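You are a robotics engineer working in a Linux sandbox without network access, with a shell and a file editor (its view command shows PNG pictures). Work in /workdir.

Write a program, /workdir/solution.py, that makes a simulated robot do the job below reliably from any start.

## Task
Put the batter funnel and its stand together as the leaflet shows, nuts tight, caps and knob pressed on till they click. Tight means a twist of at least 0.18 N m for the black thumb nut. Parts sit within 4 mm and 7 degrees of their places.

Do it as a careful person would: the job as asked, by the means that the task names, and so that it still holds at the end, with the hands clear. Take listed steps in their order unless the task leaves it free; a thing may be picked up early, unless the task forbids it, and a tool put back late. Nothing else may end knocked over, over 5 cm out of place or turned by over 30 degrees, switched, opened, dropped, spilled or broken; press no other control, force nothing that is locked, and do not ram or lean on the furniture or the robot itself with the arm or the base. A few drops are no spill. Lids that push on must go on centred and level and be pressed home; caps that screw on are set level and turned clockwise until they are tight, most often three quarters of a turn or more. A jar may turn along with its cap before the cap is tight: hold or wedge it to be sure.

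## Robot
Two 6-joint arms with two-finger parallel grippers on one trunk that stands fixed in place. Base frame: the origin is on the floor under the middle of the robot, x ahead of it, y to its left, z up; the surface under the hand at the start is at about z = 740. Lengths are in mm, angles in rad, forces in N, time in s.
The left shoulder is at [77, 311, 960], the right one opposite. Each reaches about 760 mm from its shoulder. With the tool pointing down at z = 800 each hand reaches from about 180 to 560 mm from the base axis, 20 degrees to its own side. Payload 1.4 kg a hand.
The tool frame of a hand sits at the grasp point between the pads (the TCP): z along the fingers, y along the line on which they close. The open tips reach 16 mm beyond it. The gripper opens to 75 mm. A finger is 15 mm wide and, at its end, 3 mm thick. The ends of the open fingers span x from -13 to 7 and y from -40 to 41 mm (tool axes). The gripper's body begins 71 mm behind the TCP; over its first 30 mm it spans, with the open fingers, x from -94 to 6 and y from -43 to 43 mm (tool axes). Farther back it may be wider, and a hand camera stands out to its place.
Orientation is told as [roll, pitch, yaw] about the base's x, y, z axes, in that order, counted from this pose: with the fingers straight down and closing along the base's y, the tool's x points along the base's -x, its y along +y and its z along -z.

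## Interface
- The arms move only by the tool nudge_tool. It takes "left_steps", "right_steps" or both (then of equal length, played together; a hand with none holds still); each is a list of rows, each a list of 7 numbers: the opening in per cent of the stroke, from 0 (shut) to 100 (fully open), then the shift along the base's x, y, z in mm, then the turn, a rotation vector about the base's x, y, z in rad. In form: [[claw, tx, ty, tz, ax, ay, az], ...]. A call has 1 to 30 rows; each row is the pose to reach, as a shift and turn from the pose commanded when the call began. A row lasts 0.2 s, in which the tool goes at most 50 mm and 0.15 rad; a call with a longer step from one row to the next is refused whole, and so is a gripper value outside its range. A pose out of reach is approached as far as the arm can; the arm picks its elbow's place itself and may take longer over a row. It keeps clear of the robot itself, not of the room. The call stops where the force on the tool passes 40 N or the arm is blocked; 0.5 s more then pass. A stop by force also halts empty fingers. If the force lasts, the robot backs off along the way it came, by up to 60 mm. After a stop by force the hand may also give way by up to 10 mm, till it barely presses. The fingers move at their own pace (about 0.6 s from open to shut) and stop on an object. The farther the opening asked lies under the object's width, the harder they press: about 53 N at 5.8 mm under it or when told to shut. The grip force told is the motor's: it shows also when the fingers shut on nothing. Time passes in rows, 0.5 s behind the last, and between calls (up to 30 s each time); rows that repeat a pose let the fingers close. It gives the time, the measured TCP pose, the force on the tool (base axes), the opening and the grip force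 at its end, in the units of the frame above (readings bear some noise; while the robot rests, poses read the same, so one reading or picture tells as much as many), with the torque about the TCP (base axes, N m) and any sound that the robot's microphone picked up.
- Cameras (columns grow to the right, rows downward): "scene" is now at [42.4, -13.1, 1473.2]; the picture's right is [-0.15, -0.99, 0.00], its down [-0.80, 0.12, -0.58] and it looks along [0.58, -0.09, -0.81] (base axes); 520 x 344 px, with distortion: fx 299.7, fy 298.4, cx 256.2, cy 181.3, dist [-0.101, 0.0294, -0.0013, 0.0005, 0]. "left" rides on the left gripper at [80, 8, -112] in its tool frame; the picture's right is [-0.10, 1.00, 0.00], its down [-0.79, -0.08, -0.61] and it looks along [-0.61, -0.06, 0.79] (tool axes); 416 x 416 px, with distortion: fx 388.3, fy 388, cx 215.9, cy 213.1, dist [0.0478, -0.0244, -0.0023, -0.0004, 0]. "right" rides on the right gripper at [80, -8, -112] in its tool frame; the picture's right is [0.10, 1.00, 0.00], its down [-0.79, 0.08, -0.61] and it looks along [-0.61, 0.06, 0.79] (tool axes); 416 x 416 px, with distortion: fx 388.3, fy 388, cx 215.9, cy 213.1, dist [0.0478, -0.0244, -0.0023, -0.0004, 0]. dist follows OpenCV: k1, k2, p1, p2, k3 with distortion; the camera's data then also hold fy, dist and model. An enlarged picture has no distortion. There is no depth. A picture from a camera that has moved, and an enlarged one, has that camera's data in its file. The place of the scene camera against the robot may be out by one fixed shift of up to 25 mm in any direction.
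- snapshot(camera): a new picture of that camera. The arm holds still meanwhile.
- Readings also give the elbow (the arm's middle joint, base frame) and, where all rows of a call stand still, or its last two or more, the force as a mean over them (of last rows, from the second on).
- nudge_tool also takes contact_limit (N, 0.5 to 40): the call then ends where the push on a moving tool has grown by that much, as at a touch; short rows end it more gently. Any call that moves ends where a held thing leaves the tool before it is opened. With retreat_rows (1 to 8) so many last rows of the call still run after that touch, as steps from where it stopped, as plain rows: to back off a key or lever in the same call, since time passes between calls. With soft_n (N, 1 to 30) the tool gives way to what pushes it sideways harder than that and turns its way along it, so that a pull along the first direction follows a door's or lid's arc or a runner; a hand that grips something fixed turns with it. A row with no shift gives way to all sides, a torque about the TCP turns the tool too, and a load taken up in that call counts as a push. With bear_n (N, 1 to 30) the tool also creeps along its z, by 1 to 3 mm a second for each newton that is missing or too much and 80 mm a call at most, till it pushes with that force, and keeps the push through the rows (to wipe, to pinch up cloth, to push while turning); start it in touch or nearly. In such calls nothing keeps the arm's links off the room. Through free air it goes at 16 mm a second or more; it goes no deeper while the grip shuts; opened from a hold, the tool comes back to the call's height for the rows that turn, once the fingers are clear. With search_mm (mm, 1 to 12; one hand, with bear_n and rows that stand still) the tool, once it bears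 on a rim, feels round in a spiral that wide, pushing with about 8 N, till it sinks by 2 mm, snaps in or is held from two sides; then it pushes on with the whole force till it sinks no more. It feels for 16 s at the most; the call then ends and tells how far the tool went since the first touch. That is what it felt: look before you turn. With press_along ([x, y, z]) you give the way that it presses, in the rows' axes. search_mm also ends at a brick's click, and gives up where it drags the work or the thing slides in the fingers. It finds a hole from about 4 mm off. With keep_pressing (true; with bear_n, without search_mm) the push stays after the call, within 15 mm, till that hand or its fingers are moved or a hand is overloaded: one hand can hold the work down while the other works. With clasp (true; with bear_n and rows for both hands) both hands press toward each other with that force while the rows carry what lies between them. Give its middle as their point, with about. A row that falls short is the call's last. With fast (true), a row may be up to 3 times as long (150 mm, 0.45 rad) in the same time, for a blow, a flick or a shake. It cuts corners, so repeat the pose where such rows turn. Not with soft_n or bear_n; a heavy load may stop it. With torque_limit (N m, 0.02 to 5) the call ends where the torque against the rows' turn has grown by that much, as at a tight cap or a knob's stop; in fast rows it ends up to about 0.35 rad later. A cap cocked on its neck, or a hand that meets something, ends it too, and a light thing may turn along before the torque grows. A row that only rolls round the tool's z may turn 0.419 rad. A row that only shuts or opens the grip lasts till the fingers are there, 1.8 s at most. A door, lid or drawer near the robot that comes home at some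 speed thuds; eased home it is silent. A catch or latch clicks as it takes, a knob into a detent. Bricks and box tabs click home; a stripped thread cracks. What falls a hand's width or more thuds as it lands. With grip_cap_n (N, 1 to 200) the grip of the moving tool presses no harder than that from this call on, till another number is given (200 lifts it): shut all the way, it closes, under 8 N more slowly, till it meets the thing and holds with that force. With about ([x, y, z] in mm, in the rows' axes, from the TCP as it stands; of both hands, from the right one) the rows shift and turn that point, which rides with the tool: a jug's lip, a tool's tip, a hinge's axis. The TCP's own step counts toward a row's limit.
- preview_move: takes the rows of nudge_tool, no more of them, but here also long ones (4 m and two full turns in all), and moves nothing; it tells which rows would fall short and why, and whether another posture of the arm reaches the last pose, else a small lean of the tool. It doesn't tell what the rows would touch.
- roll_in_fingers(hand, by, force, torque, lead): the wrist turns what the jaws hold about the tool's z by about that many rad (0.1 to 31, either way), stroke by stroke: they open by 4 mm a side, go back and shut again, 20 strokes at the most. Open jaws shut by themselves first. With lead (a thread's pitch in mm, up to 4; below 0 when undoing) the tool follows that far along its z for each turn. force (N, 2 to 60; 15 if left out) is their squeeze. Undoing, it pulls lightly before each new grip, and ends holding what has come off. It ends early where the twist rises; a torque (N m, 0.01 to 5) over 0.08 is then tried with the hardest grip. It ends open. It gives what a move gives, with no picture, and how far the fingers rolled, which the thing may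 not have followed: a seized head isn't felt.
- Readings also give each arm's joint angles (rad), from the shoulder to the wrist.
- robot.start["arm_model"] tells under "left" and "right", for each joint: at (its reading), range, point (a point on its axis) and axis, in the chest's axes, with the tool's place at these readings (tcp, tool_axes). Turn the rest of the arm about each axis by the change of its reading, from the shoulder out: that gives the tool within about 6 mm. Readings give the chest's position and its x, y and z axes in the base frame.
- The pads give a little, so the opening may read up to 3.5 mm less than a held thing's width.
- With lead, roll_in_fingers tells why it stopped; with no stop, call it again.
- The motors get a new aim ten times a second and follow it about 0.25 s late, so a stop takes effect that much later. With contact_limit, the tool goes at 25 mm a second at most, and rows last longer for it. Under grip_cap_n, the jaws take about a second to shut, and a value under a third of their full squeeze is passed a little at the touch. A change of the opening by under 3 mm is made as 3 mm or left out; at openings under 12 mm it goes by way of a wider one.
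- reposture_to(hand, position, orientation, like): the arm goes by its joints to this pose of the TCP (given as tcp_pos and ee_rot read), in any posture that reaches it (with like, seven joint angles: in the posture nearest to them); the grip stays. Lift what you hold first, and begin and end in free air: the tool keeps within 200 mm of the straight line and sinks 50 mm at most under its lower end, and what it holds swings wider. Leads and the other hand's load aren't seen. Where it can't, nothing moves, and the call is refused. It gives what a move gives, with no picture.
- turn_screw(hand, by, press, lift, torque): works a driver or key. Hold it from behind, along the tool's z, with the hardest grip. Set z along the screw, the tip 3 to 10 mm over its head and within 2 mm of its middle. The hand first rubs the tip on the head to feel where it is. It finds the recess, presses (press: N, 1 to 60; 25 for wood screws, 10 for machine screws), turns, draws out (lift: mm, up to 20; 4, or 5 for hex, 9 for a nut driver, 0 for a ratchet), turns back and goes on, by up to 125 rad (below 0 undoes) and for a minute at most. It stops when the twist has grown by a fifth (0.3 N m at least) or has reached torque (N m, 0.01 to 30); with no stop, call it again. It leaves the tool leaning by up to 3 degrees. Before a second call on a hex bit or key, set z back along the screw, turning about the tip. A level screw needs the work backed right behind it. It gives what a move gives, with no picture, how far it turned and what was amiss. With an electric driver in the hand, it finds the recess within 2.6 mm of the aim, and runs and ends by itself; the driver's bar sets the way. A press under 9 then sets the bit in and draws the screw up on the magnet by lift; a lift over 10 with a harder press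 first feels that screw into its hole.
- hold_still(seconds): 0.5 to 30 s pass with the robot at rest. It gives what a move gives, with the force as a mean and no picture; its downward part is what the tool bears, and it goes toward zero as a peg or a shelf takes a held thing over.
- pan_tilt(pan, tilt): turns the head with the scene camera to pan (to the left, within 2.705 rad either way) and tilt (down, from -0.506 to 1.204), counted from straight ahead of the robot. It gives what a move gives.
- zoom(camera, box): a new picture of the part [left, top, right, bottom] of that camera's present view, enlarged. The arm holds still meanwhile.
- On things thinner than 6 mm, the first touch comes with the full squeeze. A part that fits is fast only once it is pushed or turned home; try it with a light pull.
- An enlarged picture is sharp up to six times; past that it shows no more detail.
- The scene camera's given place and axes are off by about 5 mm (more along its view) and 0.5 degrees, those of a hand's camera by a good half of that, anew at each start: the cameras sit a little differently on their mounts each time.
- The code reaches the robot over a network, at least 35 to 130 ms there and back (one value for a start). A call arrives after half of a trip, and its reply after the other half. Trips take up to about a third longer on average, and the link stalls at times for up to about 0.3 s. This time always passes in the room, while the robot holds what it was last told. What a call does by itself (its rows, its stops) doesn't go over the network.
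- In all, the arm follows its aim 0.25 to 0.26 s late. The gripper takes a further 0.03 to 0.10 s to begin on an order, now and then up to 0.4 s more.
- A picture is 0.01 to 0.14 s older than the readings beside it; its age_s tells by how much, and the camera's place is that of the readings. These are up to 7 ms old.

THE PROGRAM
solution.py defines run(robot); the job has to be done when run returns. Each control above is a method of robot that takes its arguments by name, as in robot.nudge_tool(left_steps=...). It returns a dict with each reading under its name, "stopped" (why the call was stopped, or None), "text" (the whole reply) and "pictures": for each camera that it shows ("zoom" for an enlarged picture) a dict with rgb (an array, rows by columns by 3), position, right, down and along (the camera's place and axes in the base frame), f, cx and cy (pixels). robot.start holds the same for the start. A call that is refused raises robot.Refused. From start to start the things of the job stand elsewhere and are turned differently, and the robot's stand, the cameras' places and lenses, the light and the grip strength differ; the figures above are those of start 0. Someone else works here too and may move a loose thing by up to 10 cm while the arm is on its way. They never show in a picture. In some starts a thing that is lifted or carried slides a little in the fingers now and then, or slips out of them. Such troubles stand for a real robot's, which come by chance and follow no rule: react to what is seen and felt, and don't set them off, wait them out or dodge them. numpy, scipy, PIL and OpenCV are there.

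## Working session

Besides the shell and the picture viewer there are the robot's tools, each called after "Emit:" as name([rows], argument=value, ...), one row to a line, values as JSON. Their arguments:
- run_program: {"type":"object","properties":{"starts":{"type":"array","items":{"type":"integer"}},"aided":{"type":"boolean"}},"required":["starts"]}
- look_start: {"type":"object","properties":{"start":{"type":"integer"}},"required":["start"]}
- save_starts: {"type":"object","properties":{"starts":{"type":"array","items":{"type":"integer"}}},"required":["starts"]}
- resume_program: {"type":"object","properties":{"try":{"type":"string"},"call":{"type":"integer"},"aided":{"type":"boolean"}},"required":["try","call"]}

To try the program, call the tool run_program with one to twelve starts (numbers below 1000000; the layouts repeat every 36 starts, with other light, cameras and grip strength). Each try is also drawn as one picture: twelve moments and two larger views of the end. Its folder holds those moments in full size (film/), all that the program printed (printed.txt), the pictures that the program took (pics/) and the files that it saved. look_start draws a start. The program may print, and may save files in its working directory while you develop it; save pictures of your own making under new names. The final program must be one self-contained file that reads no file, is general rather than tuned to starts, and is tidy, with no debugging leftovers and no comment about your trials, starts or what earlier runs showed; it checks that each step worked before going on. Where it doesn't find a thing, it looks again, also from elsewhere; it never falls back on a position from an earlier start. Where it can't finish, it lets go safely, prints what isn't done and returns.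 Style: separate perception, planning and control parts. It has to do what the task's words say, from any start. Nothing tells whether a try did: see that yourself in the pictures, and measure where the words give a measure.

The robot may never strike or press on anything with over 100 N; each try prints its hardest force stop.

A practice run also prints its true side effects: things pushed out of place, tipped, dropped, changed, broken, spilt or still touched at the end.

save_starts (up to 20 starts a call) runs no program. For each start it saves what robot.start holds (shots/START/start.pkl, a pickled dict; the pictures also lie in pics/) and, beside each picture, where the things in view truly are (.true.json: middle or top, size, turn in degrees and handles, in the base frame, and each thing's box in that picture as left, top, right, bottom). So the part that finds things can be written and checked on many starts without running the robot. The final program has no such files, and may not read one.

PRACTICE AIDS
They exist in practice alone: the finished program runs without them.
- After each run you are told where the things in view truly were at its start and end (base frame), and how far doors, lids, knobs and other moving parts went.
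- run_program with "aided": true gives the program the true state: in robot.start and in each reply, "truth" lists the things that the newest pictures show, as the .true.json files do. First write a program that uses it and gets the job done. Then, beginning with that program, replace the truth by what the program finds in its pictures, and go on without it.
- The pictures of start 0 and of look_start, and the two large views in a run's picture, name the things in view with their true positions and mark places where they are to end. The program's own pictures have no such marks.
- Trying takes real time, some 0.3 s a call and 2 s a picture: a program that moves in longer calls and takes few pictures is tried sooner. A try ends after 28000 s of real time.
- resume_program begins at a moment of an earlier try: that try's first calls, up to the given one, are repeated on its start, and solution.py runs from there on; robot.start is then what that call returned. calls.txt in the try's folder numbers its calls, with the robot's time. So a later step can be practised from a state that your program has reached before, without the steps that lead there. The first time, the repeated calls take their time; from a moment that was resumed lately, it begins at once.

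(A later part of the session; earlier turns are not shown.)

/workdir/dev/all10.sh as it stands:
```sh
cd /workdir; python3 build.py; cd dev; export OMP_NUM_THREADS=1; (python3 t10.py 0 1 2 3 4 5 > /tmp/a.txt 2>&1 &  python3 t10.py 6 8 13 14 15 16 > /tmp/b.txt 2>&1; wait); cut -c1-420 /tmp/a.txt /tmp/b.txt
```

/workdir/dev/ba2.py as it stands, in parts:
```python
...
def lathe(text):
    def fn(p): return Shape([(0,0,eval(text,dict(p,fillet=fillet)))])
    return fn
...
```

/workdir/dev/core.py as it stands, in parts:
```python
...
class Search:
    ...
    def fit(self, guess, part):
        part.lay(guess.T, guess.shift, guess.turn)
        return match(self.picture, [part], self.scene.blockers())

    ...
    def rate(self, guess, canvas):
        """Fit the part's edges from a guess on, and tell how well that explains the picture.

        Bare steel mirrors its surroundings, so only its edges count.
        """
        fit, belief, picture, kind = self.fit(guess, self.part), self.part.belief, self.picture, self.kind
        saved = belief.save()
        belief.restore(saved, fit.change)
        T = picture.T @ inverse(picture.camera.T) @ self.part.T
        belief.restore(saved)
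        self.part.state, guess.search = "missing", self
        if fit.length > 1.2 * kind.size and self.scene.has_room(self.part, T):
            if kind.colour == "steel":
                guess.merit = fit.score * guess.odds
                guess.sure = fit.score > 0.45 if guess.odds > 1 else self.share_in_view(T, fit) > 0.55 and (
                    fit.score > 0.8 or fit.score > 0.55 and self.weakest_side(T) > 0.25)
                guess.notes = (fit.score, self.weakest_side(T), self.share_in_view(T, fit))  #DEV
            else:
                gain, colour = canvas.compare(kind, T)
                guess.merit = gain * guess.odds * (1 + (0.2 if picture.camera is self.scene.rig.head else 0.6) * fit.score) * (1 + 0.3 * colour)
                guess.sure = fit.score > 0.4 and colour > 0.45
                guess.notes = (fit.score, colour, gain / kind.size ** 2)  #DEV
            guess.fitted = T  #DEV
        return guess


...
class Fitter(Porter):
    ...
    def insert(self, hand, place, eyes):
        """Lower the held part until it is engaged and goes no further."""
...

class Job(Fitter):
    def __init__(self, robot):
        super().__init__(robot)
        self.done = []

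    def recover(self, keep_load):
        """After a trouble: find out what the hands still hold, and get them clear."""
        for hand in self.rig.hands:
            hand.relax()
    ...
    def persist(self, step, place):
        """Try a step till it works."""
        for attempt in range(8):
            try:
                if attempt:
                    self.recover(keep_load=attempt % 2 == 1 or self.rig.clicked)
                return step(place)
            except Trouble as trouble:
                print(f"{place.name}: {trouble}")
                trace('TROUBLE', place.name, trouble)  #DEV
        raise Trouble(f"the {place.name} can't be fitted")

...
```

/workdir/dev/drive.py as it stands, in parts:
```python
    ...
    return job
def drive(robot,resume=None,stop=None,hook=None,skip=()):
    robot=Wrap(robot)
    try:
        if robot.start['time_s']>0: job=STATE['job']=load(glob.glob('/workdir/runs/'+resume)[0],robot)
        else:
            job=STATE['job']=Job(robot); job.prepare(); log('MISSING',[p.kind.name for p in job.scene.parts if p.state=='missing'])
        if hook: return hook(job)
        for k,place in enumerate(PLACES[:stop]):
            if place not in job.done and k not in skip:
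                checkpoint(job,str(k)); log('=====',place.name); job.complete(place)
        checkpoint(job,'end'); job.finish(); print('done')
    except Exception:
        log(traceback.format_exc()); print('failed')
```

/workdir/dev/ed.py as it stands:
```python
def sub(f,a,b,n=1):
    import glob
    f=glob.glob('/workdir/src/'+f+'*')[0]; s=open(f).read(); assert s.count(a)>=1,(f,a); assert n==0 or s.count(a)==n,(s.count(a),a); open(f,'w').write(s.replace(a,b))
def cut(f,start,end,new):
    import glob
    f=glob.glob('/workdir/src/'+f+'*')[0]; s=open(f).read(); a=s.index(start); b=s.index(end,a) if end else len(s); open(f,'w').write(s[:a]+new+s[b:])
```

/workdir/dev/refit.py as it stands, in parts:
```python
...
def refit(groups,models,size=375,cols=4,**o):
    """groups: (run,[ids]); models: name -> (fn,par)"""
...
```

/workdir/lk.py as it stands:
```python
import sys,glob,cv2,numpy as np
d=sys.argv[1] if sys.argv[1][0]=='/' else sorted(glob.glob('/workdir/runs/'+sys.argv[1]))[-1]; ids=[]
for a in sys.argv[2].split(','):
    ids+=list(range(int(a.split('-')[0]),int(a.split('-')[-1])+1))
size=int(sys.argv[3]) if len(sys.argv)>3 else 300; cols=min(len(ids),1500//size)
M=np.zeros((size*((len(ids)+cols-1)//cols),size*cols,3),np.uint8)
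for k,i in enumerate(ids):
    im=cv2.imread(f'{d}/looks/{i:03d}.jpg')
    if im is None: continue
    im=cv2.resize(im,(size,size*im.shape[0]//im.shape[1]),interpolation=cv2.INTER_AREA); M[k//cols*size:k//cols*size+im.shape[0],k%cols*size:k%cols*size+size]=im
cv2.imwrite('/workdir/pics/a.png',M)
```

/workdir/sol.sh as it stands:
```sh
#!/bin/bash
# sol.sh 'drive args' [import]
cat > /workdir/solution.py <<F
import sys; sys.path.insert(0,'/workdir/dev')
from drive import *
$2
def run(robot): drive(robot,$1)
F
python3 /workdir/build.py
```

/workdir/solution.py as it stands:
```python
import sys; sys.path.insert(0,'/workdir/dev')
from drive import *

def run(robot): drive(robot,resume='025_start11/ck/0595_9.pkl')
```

```bash
cd /workdir && python3 - <<'E'
import sys; sys.path.insert(0,'/workdir/dev')
from ed import *
sub('f_','fit.score > 0.8 or fit.score > 0.55','fit.score > 0.75 or fit.score > 0.55')
sub('j_','for attempt in range(8):','for attempt in range(ATTEMPTS):')
sub('j_','''class Job(Fitter):''','''ATTEMPTS = 8


class Job(Fitter):''')
E
sed -i 's/^def drive(robot,resume=None,stop=None,hook=None,skip=()):/def drive(robot,resume=None,stop=None,hook=None,skip=(),tries=3):\n    core.ATTEMPTS=tries/' dev/drive.py; time bash dev/all10.sh | cut -c1-260; ./sol.sh "resume='026_start11/ck/0679_10.pkl'"
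```

```text
2662 lines
Traceback (most recent call last):
  File "/workdir/dev/t10.py", line 5, in <module>
    job,truth=case(n); STATE['job']=job; STATE['looks']=0; rig=job.rig; old=job.scene; rig.cast=colour_cast(rig.lens['rgb'])
              ~~~~^^^
  File "/workdir/dev/emu.py", line 23, in case
    job=off(f'020_start{n}/ck/*_survey.pkl'); tiles,things,whole=pickle.load(open(f'/workdir/runs/020_start{n}/mosaic.pkl','rb'))
  File "/workdir/dev/off.py", line 6, in off
    return load(glob.glob('/workdir/runs/'+path)[0],Dummy())
  File "/workdir/dev/drive.py", line 67, in load
    job.done=[p for p in PLACES if p.name in job.scene.fitted]; job.rig.clicked=False
                                             ^^^^^^^^^^^^^^^^
AttributeError: 'Scene' object has no attribute 'fitted'
Traceback (most recent call last):
  File "/workdir/dev/t10.py", line 5, in <module>
    job,truth=case(n); STATE['job']=job; STATE['looks']=0; rig=job.rig; old=job.scene; rig.cast=colour_cast(rig.lens['rgb'])
              ~~~~^^^
  File "/workdir/dev/emu.py", line 23, in case
    job=off(f'020_start{n}/ck/*_survey.pkl'); tiles,things,whole=pickle.load(open(f'/workdir/runs/020_start{n}/mosaic.pkl','rb'))
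  File "/workdir/dev/off.py", line 6, in off
    return load(glob.glob('/workdir/runs/'+path)[0],Dummy())
  File "/workdir/dev/drive.py", line 67, in load
    job.done=[p for p in PLACES if p.name in job.scene.fitted]; job.rig.clicked=False
                                             ^^^^^^^^^^^^^^^^
AttributeError: 'Scene' object has no attribute 'fitted'
2662 lines
real	0m0.725s
user	0m0.885s
sys	0m0.102s
```

```bash
cd /workdir && sed -i "s/if p.name in job.scene.fitted\]/if p.name in getattr(job.scene,'fitted',())]/" dev/drive.py; time bash dev/all10.sh | cut -c1-260; ./sol.sh "resume='026_start11/ck/0679_10.pkl'"
```

```text
2662 lines
Traceback (most recent call last):
  File "/workdir/dev/t10.py", line 7, in <module>
    STATE['rated']=[]; t=time.time(); sc.survey(); pickle.dump((STATE['rated'],truth),open('rated.pkl','wb')); out=[]; used=set()
                                      ~~~~~~~~~^^
  File "/workdir/dev/core.py", line 1577, in survey
    self.recheck([p for p in self.parts if p.state == "loose"])
    ~~~~~~~~~~~~^^^^^^^^^^^^^^^^^^^^^^^^^^^^^^^^^^^^^^^^^^^^^^^
  File "/workdir/dev/core.py", line 1566, in recheck
    self.look(self.rig, [self.plate, self.board], apply(self.plate.T, PLATE.corners), 40, spread([25, 25, 0], [0, 0, 0.1])).accept()
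    ~~~~~~~~~^^^^^^^^^^^^^^^^^^^^^^^^^^^^^^^^^^^^^^^^^^^^^^^^^^^^^^^^^^^^^^^^^^^^^^^^^^^^^^^^^^^^^^^^^^^^^^^^^^^^^^^^^^^^^^
  File "/workdir/dev/core.py", line 1491, in look
    picture = eye.picture(None if points is None else zoom_box(eye.view(), points, margin))
  File "/workdir/dev/core.py", line 2163, in picture
    return Picture(self.photograph("scene", box), self.head)
                   ~~~~~~~~~~~~~~~^^^^^^^^^^^^^^
  File "/workdir/dev/core.py", line 2151, in photograph
    return self.ask("zoom", camera=camera, box=[int(v) for v in box])["pictures"]["zoom"]
           ~~~~~~~~^^^^^^^^^^^^^^^^^^^^^^^^^^^^^^^^^^^^^^^^^^^^^^^^^^
  File "/workdir/dev/core.py", line 2139, in ask
    for line in reply["text"].splitlines())
                ~~~~~^^^^^^^^
KeyError: 'text'
Traceback (most recent call last):
  File "/workdir/dev/t10.py", line 7, in <module>
    STATE['rated']=[]; t=time.time(); sc.survey(); pickle.dump((STATE['rated'],truth),open('rated.pkl','wb')); out=[]; used=set()
                                      ~~~~~~~~~^^
  File "/workdir/dev/core.py", line 1577, in survey
    self.recheck([p for p in self.parts if p.state == "loose"])
    ~~~~~~~~~~~~^^^^^^^^^^^^^^^^^^^^^^^^^^^^^^^^^^^^^^^^^^^^^^^
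  File "/workdir/dev/core.py", line 1566, in recheck
    self.look(self.rig, [self.plate, self.board], apply(self.plate.T, PLATE.corners), 40, spread([25, 25, 0], [0, 0, 0.1])).accept()
    ~~~~~~~~~^^^^^^^^^^^^^^^^^^^^^^^^^^^^^^^^^^^^^^^^^^^^^^^^^^^^^^^^^^^^^^^^^^^^^^^^^^^^^^^^^^^^^^^^^^^^^^^^^^^^^^^^^^^^^^
  File "/workdir/dev/core.py", line 1491, in look
    picture = eye.picture(None if points is None else zoom_box(eye.view(), points, margin))
  File "/workdir/dev/core.py", line 2163, in picture
    return Picture(self.photograph("scene", box), self.head)
                   ~~~~~~~~~~~~~~~^^^^^^^^^^^^^^
  File "/workdir/dev/core.py", line 2151, in photograph
    return self.ask("zoom", camera=camera, box=[int(v) for v in box])["pictures"]["zoom"]
           ~~~~~~~~^^^^^^^^^^^^^^^^^^^^^^^^^^^^^^^^^^^^^^^^^^^^^^^^^^
  File "/workdir/dev/core.py", line 2139, in ask
    for line in reply["text"].splitlines())
                ~~~~~^^^^^^^^
KeyError: 'text'
2662 lines
real	0m0.666s
user	0m0.988s
sys	0m0.139s
```

Emit:
resume_program(try="026_start11", call=679)

```text
start 11: the program ran to its end; ended at 2127 s after 1080 calls; force stops 0; side effects: none; picture: runs/027_start11/film.png
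truly, at the start (base frame, mm): stand leg middle [610.0, 297.0, 828.0], turned -90.0 degrees; stand leg middle [610.0, 239.0, 828.0], turned -90.0 degrees; drip cup middle [507.0, 147.0, 763.0], turned -10.0 degrees; narrow nozzle middle [491.0, -222.0, 763.0], turned -136.0 degrees; wide nozzle middle [337.0, -171.0, 763.0], turned -114.0 degrees; carrier ring middle [463.0, 280.0, 785.0], turned -90.0 degrees; steel batter funnel middle [595.0, -381.0, 815.0], turned -134.0 degrees; valve rod middle [600.0, -185.0, 832.0], turned -90.0 degrees; valve spring middle [356.0, -229.0, 765.0], turned -94.0 degrees; valve bridge middle [440.0, -340.0, 765.0], turned -90.0 degrees; leg cap middle [298.0, -9.0, 747.0], turned -8.0 degrees; leg cap middle [444.0, 129.0, 759.0], turned -5.0 degrees; leg cap middle [607.0, 149.0, 759.0], turned 76.0 degrees; black thumb nut middle [370.0, -300.0, 759.0], turned -90.0 degrees; black thumb nut middle [335.0, -436.0, 759.0], turned -42.0 degrees; valve knob middle [401.0, -177.0, 763.0], turned 118.0 degrees
truly, at the end (base frame, mm): stand leg middle [432.0, -84.0, 842.0], turned -145.0 degrees; stand leg middle [432.0, 24.0, 842.0], turned -129.0 degrees; drip cup middle [485.0, -31.0, 777.0], turned -59.0 degrees; narrow nozzle middle [387.0, -6.0, 777.0], turned -93.0 degrees; wide nozzle middle [387.0, -53.0, 777.0], turned -128.0 degrees; carrier ring middle [494.0, -30.0, 925.0], turned -90.0 degrees; steel batter funnel middle [486.0, -30.0, 866.0], turned -89.0 degrees; valve rod middle [486.0, -30.0, 885.0], turned -75.0 degrees; valve bridge middle [486.0, -30.0, 925.0], turned 91.0 degrees; leg cap middle [409.0, -222.0, 761.0], turned 130.0 degrees; leg cap middle [561.0, -30.0, 916.0], turned -32.0 degrees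; leg cap middle [432.0, 24.0, 918.0], turned 45.0 degrees; black thumb nut middle [486.0, -106.0, 945.0], turned -130.0 degrees; black thumb nut middle [486.0, 46.0, 945.0], turned 47.0 degrees; valve knob middle [486.0, -30.0, 965.0], turned 134.0 degrees
left thumb nut: the hand has no room to turn it
right thumb nut: it doesn't sit right
right thumb nut: the hand has no room to turn it
knob: it doesn't click
knob: it doesn't click
done
```

```bash
cd /workdir && cat lg.sh; grep -E "=====|TROUBLE|plan|grip|verify|press|STOPPED|TEXT|entered|down" runs/027_start11/log.txt | cut -c1-150 | head -90
```

```text
#!/bin/bash
# lg.sh [pattern] [from]: newest run's log, compact
d=$(ls -d /workdir/runs/${1:-*} | tail -1); echo $d; tail -n +${2:-1} $d/log.txt | grep -v "^  File\|^    " | cut -c1-${3:-170}
[679 616s] ===== funnel
[683 616s] plan funnel right 6.74 40.0 14.0 True
[692 627s] grip 3.0 54.7
[711 653s] entered [-0.4  1.6 33.4  0. ]
[714 654s] down [-0.1 -0.9  0.7  0. ] [2.3, 1.0, 0.7]
[719 658s] verify funnel [-0.3 -0.4 -0.6  0. ]
[719 658s] ===== valve rod
[722 658s] plan valve rod right 6.31 40.0 14.0 True
[736 671s] grip 5.9 31.8
[753 689s] entered [-0.9  1.6 19.9  0. ]
[756 690s] down [ 0.6 -0.1  0.1  0. ] [1.0, 0.6, 2.5]
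[761 694s] verify valve rod [-0.9  0.8  0.3  0. ]
[761 694s] ===== spring
[764 694s] plan spring left 6.05 40.0 14.0 True
[776 712s] grip 12.7 13.3
[794 730s] entered [ 1.3 -1.5 58.1  0. ]
[797 733s] down [1.  1.  4.5 0.1] [0.2, -0.6, 1.8]
[800 734s] down [1.7 0.4 3.1 0. ] [2.5, -2.3, 1.6]
[803 735s] down [1.7 0.8 1.7 0. ] [2.9, -2.0, 3.4]
[808 739s] verify spring [-0.6  2.3  0.2  0. ]
[808 739s] ===== bridge
[810 739s] plan bridge right 7.08 40.0 14.0 True
[820 752s] grip 25.4 54.9
[839 780s] entered [ 1.3 -1.1 28.8  0. ]
[842 782s] down [0.1 1.  0.7 0. ] [5.3, 1.7, 1.9]
[847 786s] verify bridge [0.6 0.8 0.6 0. ]
[847 786s] ===== left thumb nut
[850 786s] plan thumb nut right 7.43 39.0 14.0 True
[864 803s] grip 24.3 55.0
[879 825s] entered [1.2 0.7 9.5 0. ]
[888 832s] entered [3.4 1.1 7.1 0. ]
[891 833s] down [0.6 0.4 7.  0. ] [2.2, 1.5, -0.2]
[896 837s] verify left thumb nut [ 1.1 -0.   6.9  0.1]
[974 982s] STOPPED stopped in row 3 (left hand): the torque grew by the amount asked; the commanded pose is now the measured one
[1025 1068s] STOPPED stopped in row 4 (left hand): the torque grew by the amount asked; the commanded pose is now the measured one
[1042 1091s] STOPPED stopped in row 3 (left hand): the torque grew by the amount asked; the commanded pose is now the measured one
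[1060 1114s] STOPPED stopped in row 16 (left hand): the torque grew by the amount asked; the commanded pose is now the measured one
[1069 1132s] TROUBLE left thumb nut the hand has no room to turn it
[1105 1196s] STOPPED stopped in row 8 (left hand): the torque grew by the amount asked; the commanded pose is now the measured one
[1120 1224s] STOPPED stopped in row 4 (left hand): the torque grew by the amount asked; the commanded pose is now the measured one
[1125 1229s] verify left thumb nut [ 0.5 -0.7  0.3  0.1]
[1125 1229s] ===== right thumb nut
[1127 1229s] plan thumb nut right 7.26 31.0 14.0 True
[1141 1243s] grip 24.0 54.7
[1155 1259s] entered [ 0.3  2.3 12.1  0. ]
[1163 1264s] entered [-1.  -1.9  8.9  0. ]
[1166 1265s] down [-0.1 -0.7  7.9  0. ] [-4.1, -1.4, 0.3]
[1171 1270s] verify right thumb nut [ 0.2 -0.1  7.3  0.1]
[1178 1281s] STOPPED stopped in row 3 (right hand): the torque grew by the amount asked; the commanded pose is now the measured one
[1203 1323s] STOPPED stopped in row 5 (right hand): the torque grew by the amount asked; the commanded pose is now the measured one
[1221 1343s] STOPPED stopped in row 3 (right hand): the torque grew by the amount asked; the commanded pose is now the measured one
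[1230 1351s] TEXT heard: pop, pop
[1232 1357s] TEXT heard: snap
[1239 1363s] STOPPED stopped in row 12 (right hand): the torque grew by the amount asked; the commanded pose is now the measured one
[1239 1363s] TEXT heard: pop
[1241 1368s] TEXT heard: snap
[1244 1370s] verify right thumb nut [ 0.7 -0.1  7.   0.1]
[1244 1370s] TROUBLE right thumb nut it doesn't sit right
[1269 1413s] STOPPED stopped in row 3 (right hand): the torque grew by the amount asked; the commanded pose is now the measured one
[1303 1472s] STOPPED stopped in row 5 (right hand): the torque grew by the amount asked; the commanded pose is now the measured one
[1330 1514s] STOPPED stopped in row 2 (right hand): the torque grew by the amount asked; the commanded pose is now the measured one
[1346 1538s] STOPPED stopped in row 4 (right hand): the torque grew by the amount asked; the commanded pose is now the measured one
[1353 1544s] TEXT heard: pop, thud
[1363 1562s] STOPPED stopped in row 4 (right hand): the torque grew by the amount asked; the commanded pose is now the measured one
[1381 1587s] STOPPED stopped in row 3 (right hand): the torque grew by the amount asked; the commanded pose is now the measured one
[1398 1611s] STOPPED stopped in row 3 (right hand): the torque grew by the amount asked; the commanded pose is now the measured one
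[1415 1634s] STOPPED stopped in row 5 (right hand): the torque grew by the amount asked; the commanded pose is now the measured one
[1431 1658s] STOPPED stopped in row 6 (right hand): the torque grew by the amount asked; the commanded pose is now the measured one
[1446 1680s] STOPPED stopped in row 5 (right hand): the torque grew by the amount asked; the commanded pose is now the measured one
[1472 1720s] STOPPED stopped in row 3 (right hand): the torque grew by the amount asked; the commanded pose is now the measured one
[1489 1739s] STOPPED stopped in row 6 (right hand): the torque grew by the amount asked; the commanded pose is now the measured one
[1498 1748s] STOPPED stopped in row 17 (right hand): the torque grew by the amount asked; the commanded pose is now the measured one
[1514 1777s] STOPPED stopped in row 3 (right hand): the torque grew by the amount asked; the commanded pose is now the measured one
[1523 1784s] STOPPED stopped in row 14 (right hand): the torque grew by the amount asked; the commanded pose is now the measured one
[1533 1800s] TROUBLE right thumb nut the hand has no room to turn it
[1542 1809s] STOPPED stopped in row 3 (right hand): the torque grew by the amount asked; the commanded pose is now the measured one
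[1560 1833s] STOPPED stopped in row 3 (right hand): the torque grew by the amount asked; the commanded pose is now the measured one
[1576 1856s] STOPPED stopped in row 3 (right hand): the torque grew by the amount asked; the commanded pose is now the measured one
[1598 1893s] STOPPED stopped in row 4 (right hand): the torque grew by the amount asked; the commanded pose is now the measured one
[1616 1919s] STOPPED stopped in row 3 (right hand): the torque grew by the amount asked; the commanded pose is now the measured one
[1634 1951s] STOPPED stopped in row 2 (right hand): the torque grew by the amount asked; the commanded pose is now the measured one
[1652 1984s] STOPPED stopped in row 3 (right hand): the torque grew by the amount asked; the commanded pose is now the measured one
[1672 2022s] verify right thumb nut [-0.2 -0.1  0.4  0.1]
[1672 2022s] ===== knob
[1674 2022s] plan knob right 6.35 29.0 14.0 True
[1683 2032s] grip 24.6 54.9
[1701 2051s] entered [0.1 0.1 7.8 0. ]
[1704 2052s] down [-0.3  0.2  3.   0. ] [1.5, 1.5, 1.0]
[1705 2055s] press 16 False [0.9, -0.3, 0.1]
[1706 2058s] press 24 False [-5.9, -3.3, -3.5]
```

View /workdir/runs/027_start11/film.png

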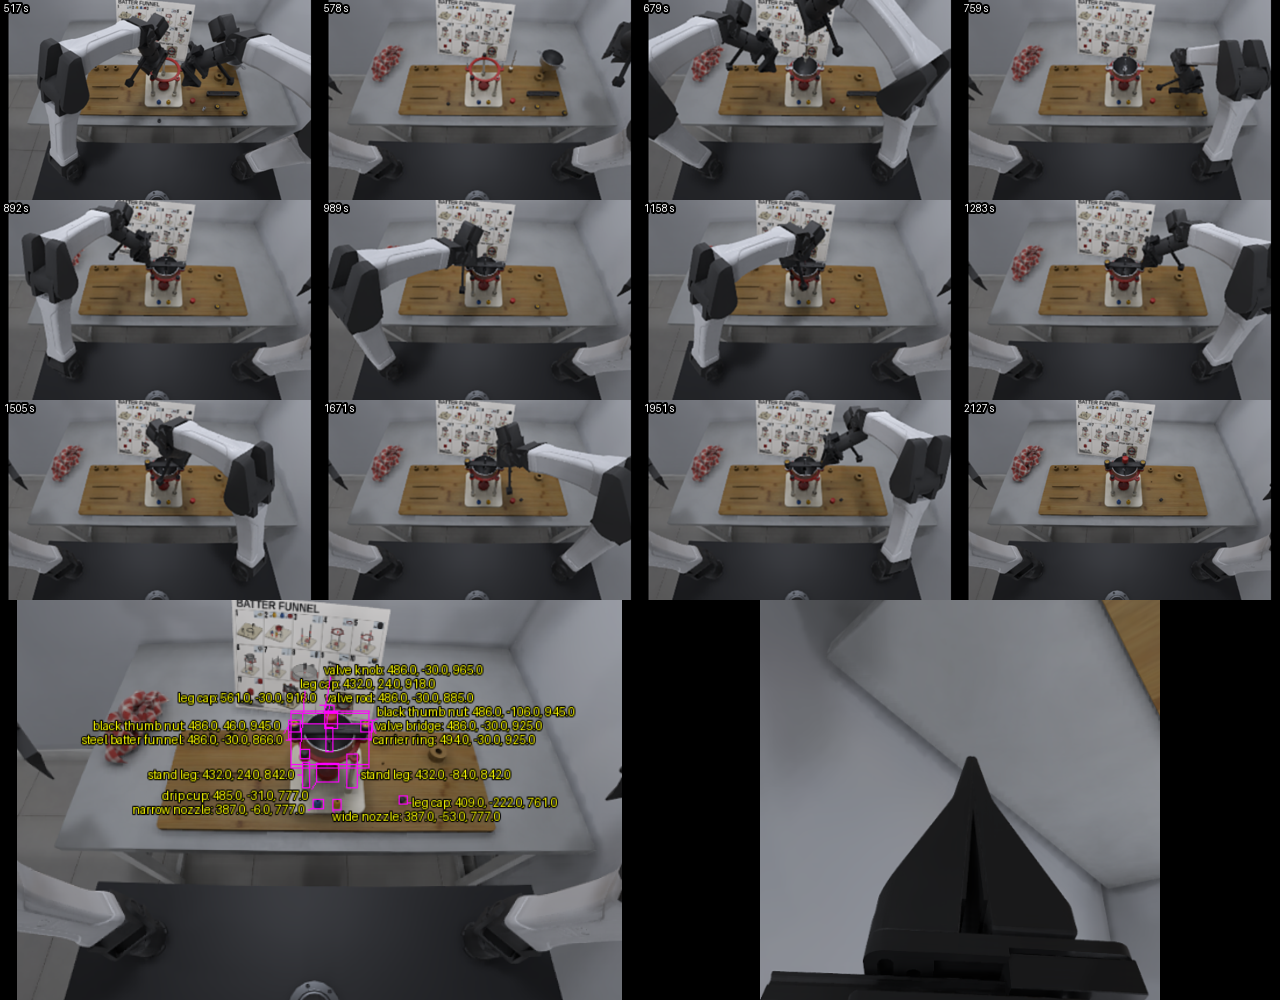

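```bash
cd /workdir && grep -E "stroke|nut [0-9]|TEXT" runs/027_start11/log.txt | grep -v "=====\|plan\|look\|ident" | awk '/stroke/{printf "%s %s %s n%s %s %s |",$1,$2,substr($4,1,1),$5,substr($6,1,1),$7;next} /TEXT/{print;next} {$1="";$2="";print}' | head -48 | cut -c1-100; sed -n '/===== knob/,$p' runs/027_start11/log.txt | grep -v "look\|steer" | cut -c1-150
```

```text
[904 858s] F n9 F 0.13 |  nut 0 [1. 0. 6.3 0.1]
[913 875s] F n9 F 0.09 |  nut 1 [ 1. -0.1 6.3 0.1]
[922 892s] F n9 F 0.06 |  nut 2 [ 0.9 -0.1 6. 0.1]
[930 906s] F n9 F 0.09 |  nut 3 [ 1. -0.2 6. 0.1]
[939 922s] F n9 F 0.11 |  nut 4 [ 1. -0.1 5.4 0.1]
[947 937s] F n9 F 0.12 |  nut 5 [ 1. -0.1 5. 0.1]
[956 954s] F n9 F 0.06 |  nut 6 [0.9 0.1 4.5 0.1]
[965 972s] F n9 F 0.18 |  nut 7 [ 0.9 -0. 3.9 0.1]
[974 983s] F n9 T 0.05 |  nut 8 [ 0.9 -0.2 3.8 0.1]
[983 996s] T n4 F 0.07 |  nut 9 [1.3 0.2 3.8 0.1]
[990 1010s] F n9 F 0.09 |  nut 10 [1.5 0.1 3.3 0.1]
[999 1024s] F n9 F 0.09 |  nut 11 [1.3 0.3 3.1 0.1]
[1008 1042s] F n9 F 0.07 |  nut 12 [1.4 0.3 2.5 0.1]
[1017 1058s] F n9 F 0.12 |  nut 13 [1.4 0.3 2.1 0.1]
[1025 1069s] F n9 T -0.05 |  nut 14 [1.5 0.2 2.1 0.1]
[1033 1081s] T n4 F 0.07 |  nut 15 [1.6 0.4 1.9 0.1]
[1042 1092s] F n9 T -0.08 |  nut 16 [1.4 0.5 1.9 0.1]
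[1051 1105s] T n4 F 0.12 |  nut 17 [1.3 0.4 1.9 0.1]
[1060 1120s] F n9 T -0.04 |  nut 18 [1.4 0.4 1.6 0.1]
[1067 1130s] T n3 F 0.02 |  nut 19 [0.5 0. 1.2 0.1]
[1078 1152s] F n9 F 0.13 |  nut 0 [0.4 0. 1. 0.1]
[1087 1169s] F n9 F 0.1 |  nut 1 [ 0.4 -0. 1. 0.1]
[1096 1186s] F n9 F 0.07 |  nut 2 [ 0.4 -0.1 0.9 0.1]
[1105 1200s] F n9 T -0.05 |  nut 3 [ 0.5 -0.2 0.6 0.1]
[1112 1217s] T n4 T 0.59 |  nut 4 [ 0.5 -0.3 0.1 0.1]
[1120 1226s] T n4 T 0.24 |  nut 5 [ 0.4 -0.6 0. 0.1]
[1178 1282s] F n10 T -0.01 |  nut 0 [ 0.2 -0.1 6.6 0.1]
[1187 1296s] T n4 F 0.06 |  nut 1 [0. 0.2 6.2 0.1]
[1195 1311s] F n10 F 0.08 |  nut 2 [0. 0.2 5.7 0.1]
[1203 1325s] F n3 T 0.03 |  nut 3 [-0.1 0.2 5.4 0.1]
[1212 1336s] T n3 F -0.02 |  nut 4 [-0.2 0.1 5.1 0.1]
[1221 1345s] F n3 T -0.03 |  nut 5 [-0.2 -0. 5.1 0.1]
[1230 1351s] TEXT heard: pop, pop
[1230 1356s] T n3 T 0.76 |[1232 1357s] TEXT heard: snap
  nut 6 [-0.2 -0.1 5.2 0.1]
[1239 1363s] TEXT heard: pop
[1239 1367s] T n3 T 0.1 |[1241 1368s] TEXT heard: snap
  nut 7 [-0.2 -0.3 5. 0.1]
[1252 1386s] F n10 F 0.08 |  nut 0 [ 0.7 -0.2 5.7 0.1]
[1260 1402s] F n10 F 0.05 |  nut 1 [ 0.9 -0.2 5.2 0.1]
[1269 1414s] F n10 T -0.14 |  nut 2 [ 1. -0.2 4.7 0.1]
[1278 1429s] T n4 F 0.15 |  nut 3 [ 1. -0.4 5. 0.1]
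[1286 1445s] F n10 F 0.06 |  nut 4 [ 1.1 -0.3 4.6 0.1]
[1294 1462s] F n10 F 0.1 |  nut 5 [ 0.9 -0.3 4.2 0.1]
[1303 1474s] F n10 T -0.02 |  nut 6 [ 1. -0.3 4. 0.1]
[1312 1488s] T n4 F 0.06 |  nut 7 [ 1. -0.3 4. 0.1]
[1321 1504s] F n10 F 0.04 |  nut 8 [ 1.1 -0.3 3.7 0.1]
[1330 1515s] F n10 T -0.12 |  nut 9 [ 1.1 -0.3 3.3 0.1]
[1672 2022s] ===== knob
[1674 2022s] plan knob right 6.35 29.0 14.0 True
[1676 2025s] ident 469 r knob OK [ -83.4 -148.4  762.7] [nob 0 e0.92 c0.97 g4.24 m5967] [nob 89 e0.54 c0.96 g4.16 m4607]
[1683 2032s] grip 24.6 54.9
[1701 2051s] entered [0.1 0.1 7.8 0. ]
[1704 2052s] down [-0.3  0.2  3.   0. ] [1.5, 1.5, 1.0]
[1705 2055s] press 16 False [0.9, -0.3, 0.1]
[1706 2058s] press 24 False [-5.9, -3.3, -3.5]
[1711 2061s] verify knob [ 0.1 -0.3  3.4  0. ]
[1716 2072s] verify knob [ 0.1 -0.1  3.4  0. ]
[1722 2080s] press 24 False [-1.2, -1.4, -2.2]
[1723 2083s] press 33 False [-2.7, -2.0, -2.2]
[1724 2085s] TROUBLE knob it doesn't click
[1730 2089s] verify knob [ 0.3 -0.   2.   0.1]
[1735 2096s] press 24 False [2.2, 3.6, 2.7]
[1736 2099s] press 33 False [2.5, 3.3, 1.0]
[1737 2101s] TROUBLE knob it doesn't click
[1743 2104s] verify knob [-0.3  0.   1.7  0. ]
[1752 2112s] TEXT heard: snap
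[1752 2114s] press 24 True [-0.1, 0.8, 1.3]
[1753 2116s] CHECKPOINT end real 4068 cpu 52
```

```bash
cd /workdir && awk '{n=substr($1,2)+0} n>=1195 && n<=1245' runs/027_start11/log.txt | cut -c1-140 | head -40; sed -n '1215,1242p' runs/027_start11/calls.txt | cut -c1-170
```

```text
[1195 1311s] stroke False 10 False 0.08
[1197 1314s] nut 2 [0.  0.2 5.7 0.1]
[1199 1319s] look 408 r 0.69 s1.8 thumb nut:0.55/396/1.8 carrier ring:0.85/132/1.2 bridge:0.83/261/1.3
[1201 1321s] steer right [  0.    0.4  -0.7   2.6  -6.  -10.1] 1
[1203 1323s] STOPPED stopped in row 5 (right hand): the torque grew by the amount asked; the commanded pose is now the measured one
[1203 1325s] stroke False 3 True 0.03
[1205 1327s] nut 3 [-0.1  0.2  5.4  0.1]
[1207 1328s] look 409 r 0.68 s1.0 thumb nut:0.51/397/0.5 carrier ring:0.88/148/0.4 bridge:0.81/268/0.4
[1210 1330s] steer right [-0.6 -0.3 -3.8  0.9 10.8  0.4] 1
[1212 1336s] stroke True 3 False -0.02
[1214 1338s] nut 4 [-0.2  0.1  5.1  0.1]
[1216 1339s] look 410 r 0.69 s0.9 thumb nut:0.55/396/0.3 carrier ring:0.90/133/0.2 bridge:0.79/277/0.2
[1219 1342s] steer right [2.1 1.4 0.9 5.2 1.1 6.1] 1
[1221 1343s] STOPPED stopped in row 3 (right hand): the torque grew by the amount asked; the commanded pose is now the measured one
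[1221 1345s] stroke False 3 True -0.03
[1223 1346s] nut 5 [-0.2 -0.   5.1  0.1]
[1225 1348s] look 411 r 0.72 s1.2 thumb nut:0.57/400/0.5 carrier ring:0.90/144/0.2 bridge:0.84/276/0.2
[1228 1350s] steer right [  0.1  -0.2  -1.7 -14.1   5.    1.5] 1
[1230 1351s] TEXT heard: pop, pop
[1230 1356s] stroke True 3 True 0.76
[1232 1357s] TEXT heard: snap
[1232 1358s] nut 6 [-0.2 -0.1  5.2  0.1]
[1234 1359s] look 412 r 0.70 s0.8 thumb nut:0.54/398/0.5 carrier ring:0.89/137/0.1 bridge:0.83/287/0.2
[1237 1362s] steer right [ 0.3 -0.   1.4 -1.1  8.  -5.8] 1
[1239 1363s] STOPPED stopped in row 12 (right hand): the torque grew by the amount asked; the commanded pose is now the measured one
[1239 1363s] TEXT heard: pop
[1239 1367s] stroke True 3 True 0.1
[1241 1368s] TEXT heard: snap
[1241 1368s] nut 7 [-0.2 -0.3  5.   0.1]
[1243 1370s] look 413 r 0.78 s2.3 thumb nut:0.58/375/2.1 carrier ring:0.89/333/0.8 bridge:0.85/556/0.9
[1244 1370s] jolt 0.43 0.63
[1244 1370s] look 414 head 0.84 s2.4 thumb nut:0.63/169/1.3 carrier ring:0.92/156/0.6 bridge:0.94/231/0.8
[1244 1370s] verify right thumb nut [ 0.7 -0.1  7.   0.1]
[1244 1370s] TROUBLE right thumb nut it doesn't sit right
1215 1339.2 s nudge_tool
1216 1339.2 s zoom
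1217 1340.1 s nudge_tool
1218 1340.9 s nudge_tool
1219 1341.7 s nudge_tool
1220 1343.4 s nudge_tool
1221 1344.7 s nudge_tool
1222 1345.4 s nudge_tool
1223 1346.4 s nudge_tool
1224 1347.6 s nudge_tool
1225 1347.6 s zoom
1226 1348.5 s nudge_tool
1227 1349.3 s nudge_tool
1228 1350.0 s nudge_tool
1229 1351.0 s nudge_tool
1230 1355.9 s nudge_tool
1231 1356.7 s nudge_tool
1232 1357.6 s nudge_tool
1233 1359.2 s nudge_tool
1234 1359.3 s zoom
1235 1360.2 s nudge_tool
1236 1361.0 s nudge_tool
1237 1361.7 s nudge_tool
1238 1362.7 s nudge_tool
1239 1366.8 s nudge_tool
1240 1367.6 s nudge_tool
1241 1368.5 s nudge_tool
1242 1370.3 s nudge_tool
```

```bash
cd /workdir && python3 lk.py 027_start11 407,408,411,413 375
```

```text
(no output)
```

View /workdir/pics/a.png

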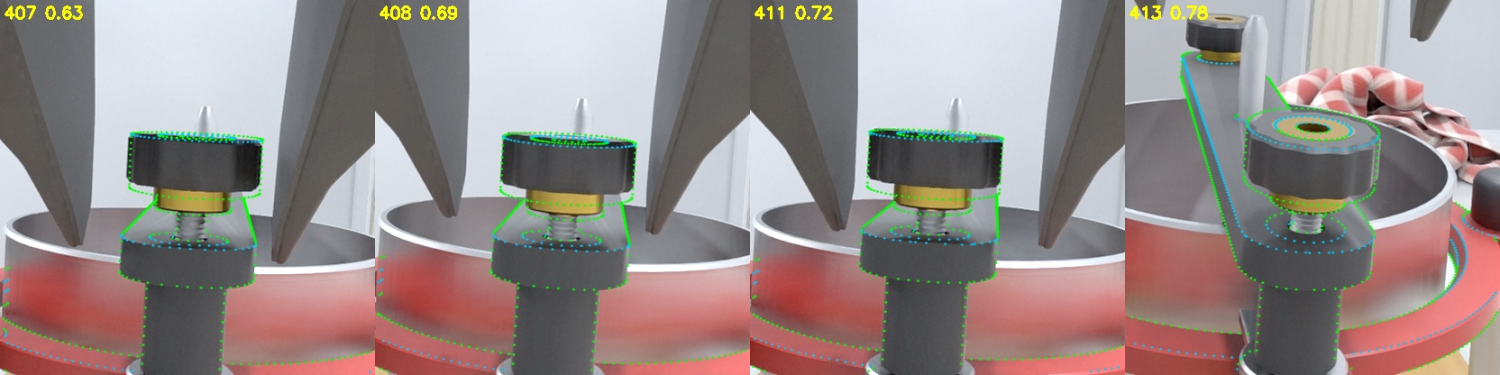

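```bash
cd /workdir
awk '{n=substr($1,2)+0} (n>=719 && n<=900) || n>=1672' runs/027_start11/log.txt | grep -E "look [0-9]+ [lr]|=====" | awk '{$1="";$2="";print}' | sed 's/look //; s/ s[0-9.]* / /; s/\/[0-9]*\/[0-9.]*//g; s/carrier //; s/thumb //g; s/valve //g' | tr '\n' ';' | cut -c1-3200
```

```text
  300 l 0.76 funnel:0.78 ring:0.74;  ===== rod;  305 r 0.95 rod:0.95;  306 r 0.95 rod:0.95;  307 r 0.93 rod:0.93 funnel:0.00;  308 l 0.73 rod:0.82 funnel:0.67;  309 r 0.92 rod:0.96 funnel:0.86;  310 l 0.71 rod:0.90 funnel:0.66;  311 r 0.83 rod:0.92 funnel:0.73;  312 l 0.62 rod:0.79 funnel:0.59;  313 r 0.95 rod:0.95 funnel:0.96;  314 l 0.62 rod:0.86 funnel:0.58;  ===== spring;  319 l 0.69 spring:0.69;  320 l 0.75 spring:0.75;  321 l 0.79 spring:0.74 rod:0.90;  322 r 0.76 spring:0.49 rod:0.93;  323 l 0.82 spring:0.73 rod:0.95;  324 r 0.81 spring:0.73 rod:0.88;  325 l 0.88 spring:0.76 rod:0.99;  326 r 0.88 spring:0.96 rod:0.83;  327 l 0.77 spring:0.87 rod:0.70;  328 r 0.57 spring:0.90 rod:0.37;  329 l 0.87 spring:0.81 rod:0.91;  330 r 0.87 spring:0.89 rod:0.84;  331 l 0.67 spring:0.59 rod:0.76;  332 r 0.45 spring:0.56 rod:0.32;  ===== bridge;  336 r 0.79 bridge:0.79;  337 r 0.75 bridge:0.75;  338 r 0.75 bridge:0.77 ring:0.73 rod:0.00 funnel:0.73;  339 l 0.73 bridge:0.83 ring:0.83 rod:0.87 funnel:0.49;  340 r 0.75 bridge:0.73 ring:0.63 rod:0.00 funnel:0.81;  341 l 0.76 bridge:0.84 ring:0.84 rod:0.85 funnel:0.55;  342 r 0.72 bridge:0.78 ring:0.75 rod:1.00 funnel:0.56;  343 l 0.75 bridge:0.86 ring:0.82 rod:0.79 funnel:0.52;  344 r 0.78 bridge:0.89 ring:0.82 rod:0.92 funnel:0.63;  345 l 0.81 bridge:0.87 ring:0.83 rod:0.92 funnel:0.65;  ===== left nut;  350 r 0.45 nut:0.45;  351 r 0.60 nut:0.60;  352 r 0.77 nut:0.70 ring:0.91 bridge:0.81;  353 l 0.83 nut:0.77 ring:0.88 bridge:0.79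;  354 r 0.74 nut:0.60 ring:0.97 bridge:0.81;  355 l 0.83 nut:0.77 ring:0.91 bridge:0.76;  356 r 0.76 nut:0.63 ring:0.98 bridge:0.81;  357 l 0.82 nut:0.77 ring:0.88 bridge:0.79;  358 r 0.83 nut:0.76 ring:0.68 bridge:0.87;  359 l 0.71 nut:0.67 ring:0.89 bridge:0.53;  360 r 0.64 nut:0.48 ring:1.00 bridge:0.82;  361 l 0.77 nut:0.60 ring:0.96 bridge:0.73;  362 l 0.68 nut:0.57 ring:0.67 bridge:0.81;  ===== knob;  470 r 0.96 knob:0.96;  471 r 0.94 knob:0.94;  472 r 0.98 knob:0.96 rod:0.97 bridge:1.00;  473 l 0.87 knob:0.72 rod:0.89 bridge:0.92;  474 r 0.99 knob:1.00 rod:0.94 bridge:0.99;  475 l 0.89 knob:0.72 rod:0.95 bridge:0.94;  476 r 0.97 knob:0.96 rod:0.98 bridge:0.98;  477 l 0.86 knob:0.71 rod:0.89 bridge:0.91;  478 r 0.96 knob:0.92 rod:0.93 bridge:0.99;  479 l 0.90 knob:0.86 rod:0.89 bridge:0.91;  480 r 0.98 knob:0.98 rod:1.00 bridge:0.99;  481 l 0.88 knob:0.80 rod:0.87 bridge:0.92;  482 r 0.99 knob:0.98 rod:1.00 bridge:1.00;  483 l 0.91 knob:0.88 rod:0.96 bridge:0.93;  484 r 0.99 knob:0.99 rod:1.00 bridge:0.99;  485 l 0.88 knob:0.79 rod:0.90 bridge:0.92;
```

```bash
cd /workdir/dev && cat > t23.py <<'E'
from refit import *
R='027_start11'
nut=(lathe("[(ri,1),(ri+1,0),(rc,0),(rc,hc),(r,hc),(r,h-c),(r-c,h),(rb+.05,h),(rb,h-.05),(ri,h-.05),(ri,1)]"),dict(ri=3.2,rc=7.3,hc=5.,r=12.4,h=14.,c=.6,rb=7.3))
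refit([(R,[350]),(R,[351]),(R,[352,353]),(R,[354,355]),(R,[360,361]),(R,[407]),(R,[408]),(R,[413])],{'thumb nut':nut},size=300,cols=5)
E
python3 t23.py | head -3
```

```text
   {'ri': 3.15, 'rc': 7.26, 'hc': 4.72, 'r': 12.73, 'h': 13.94, 'c': 1.13, 'rb': 7.98} [-151.5 -408.2  753.4]
   {} [ -0.5  -0.9 902.4]
   {} [ -0.1   0.4 911.8]
```

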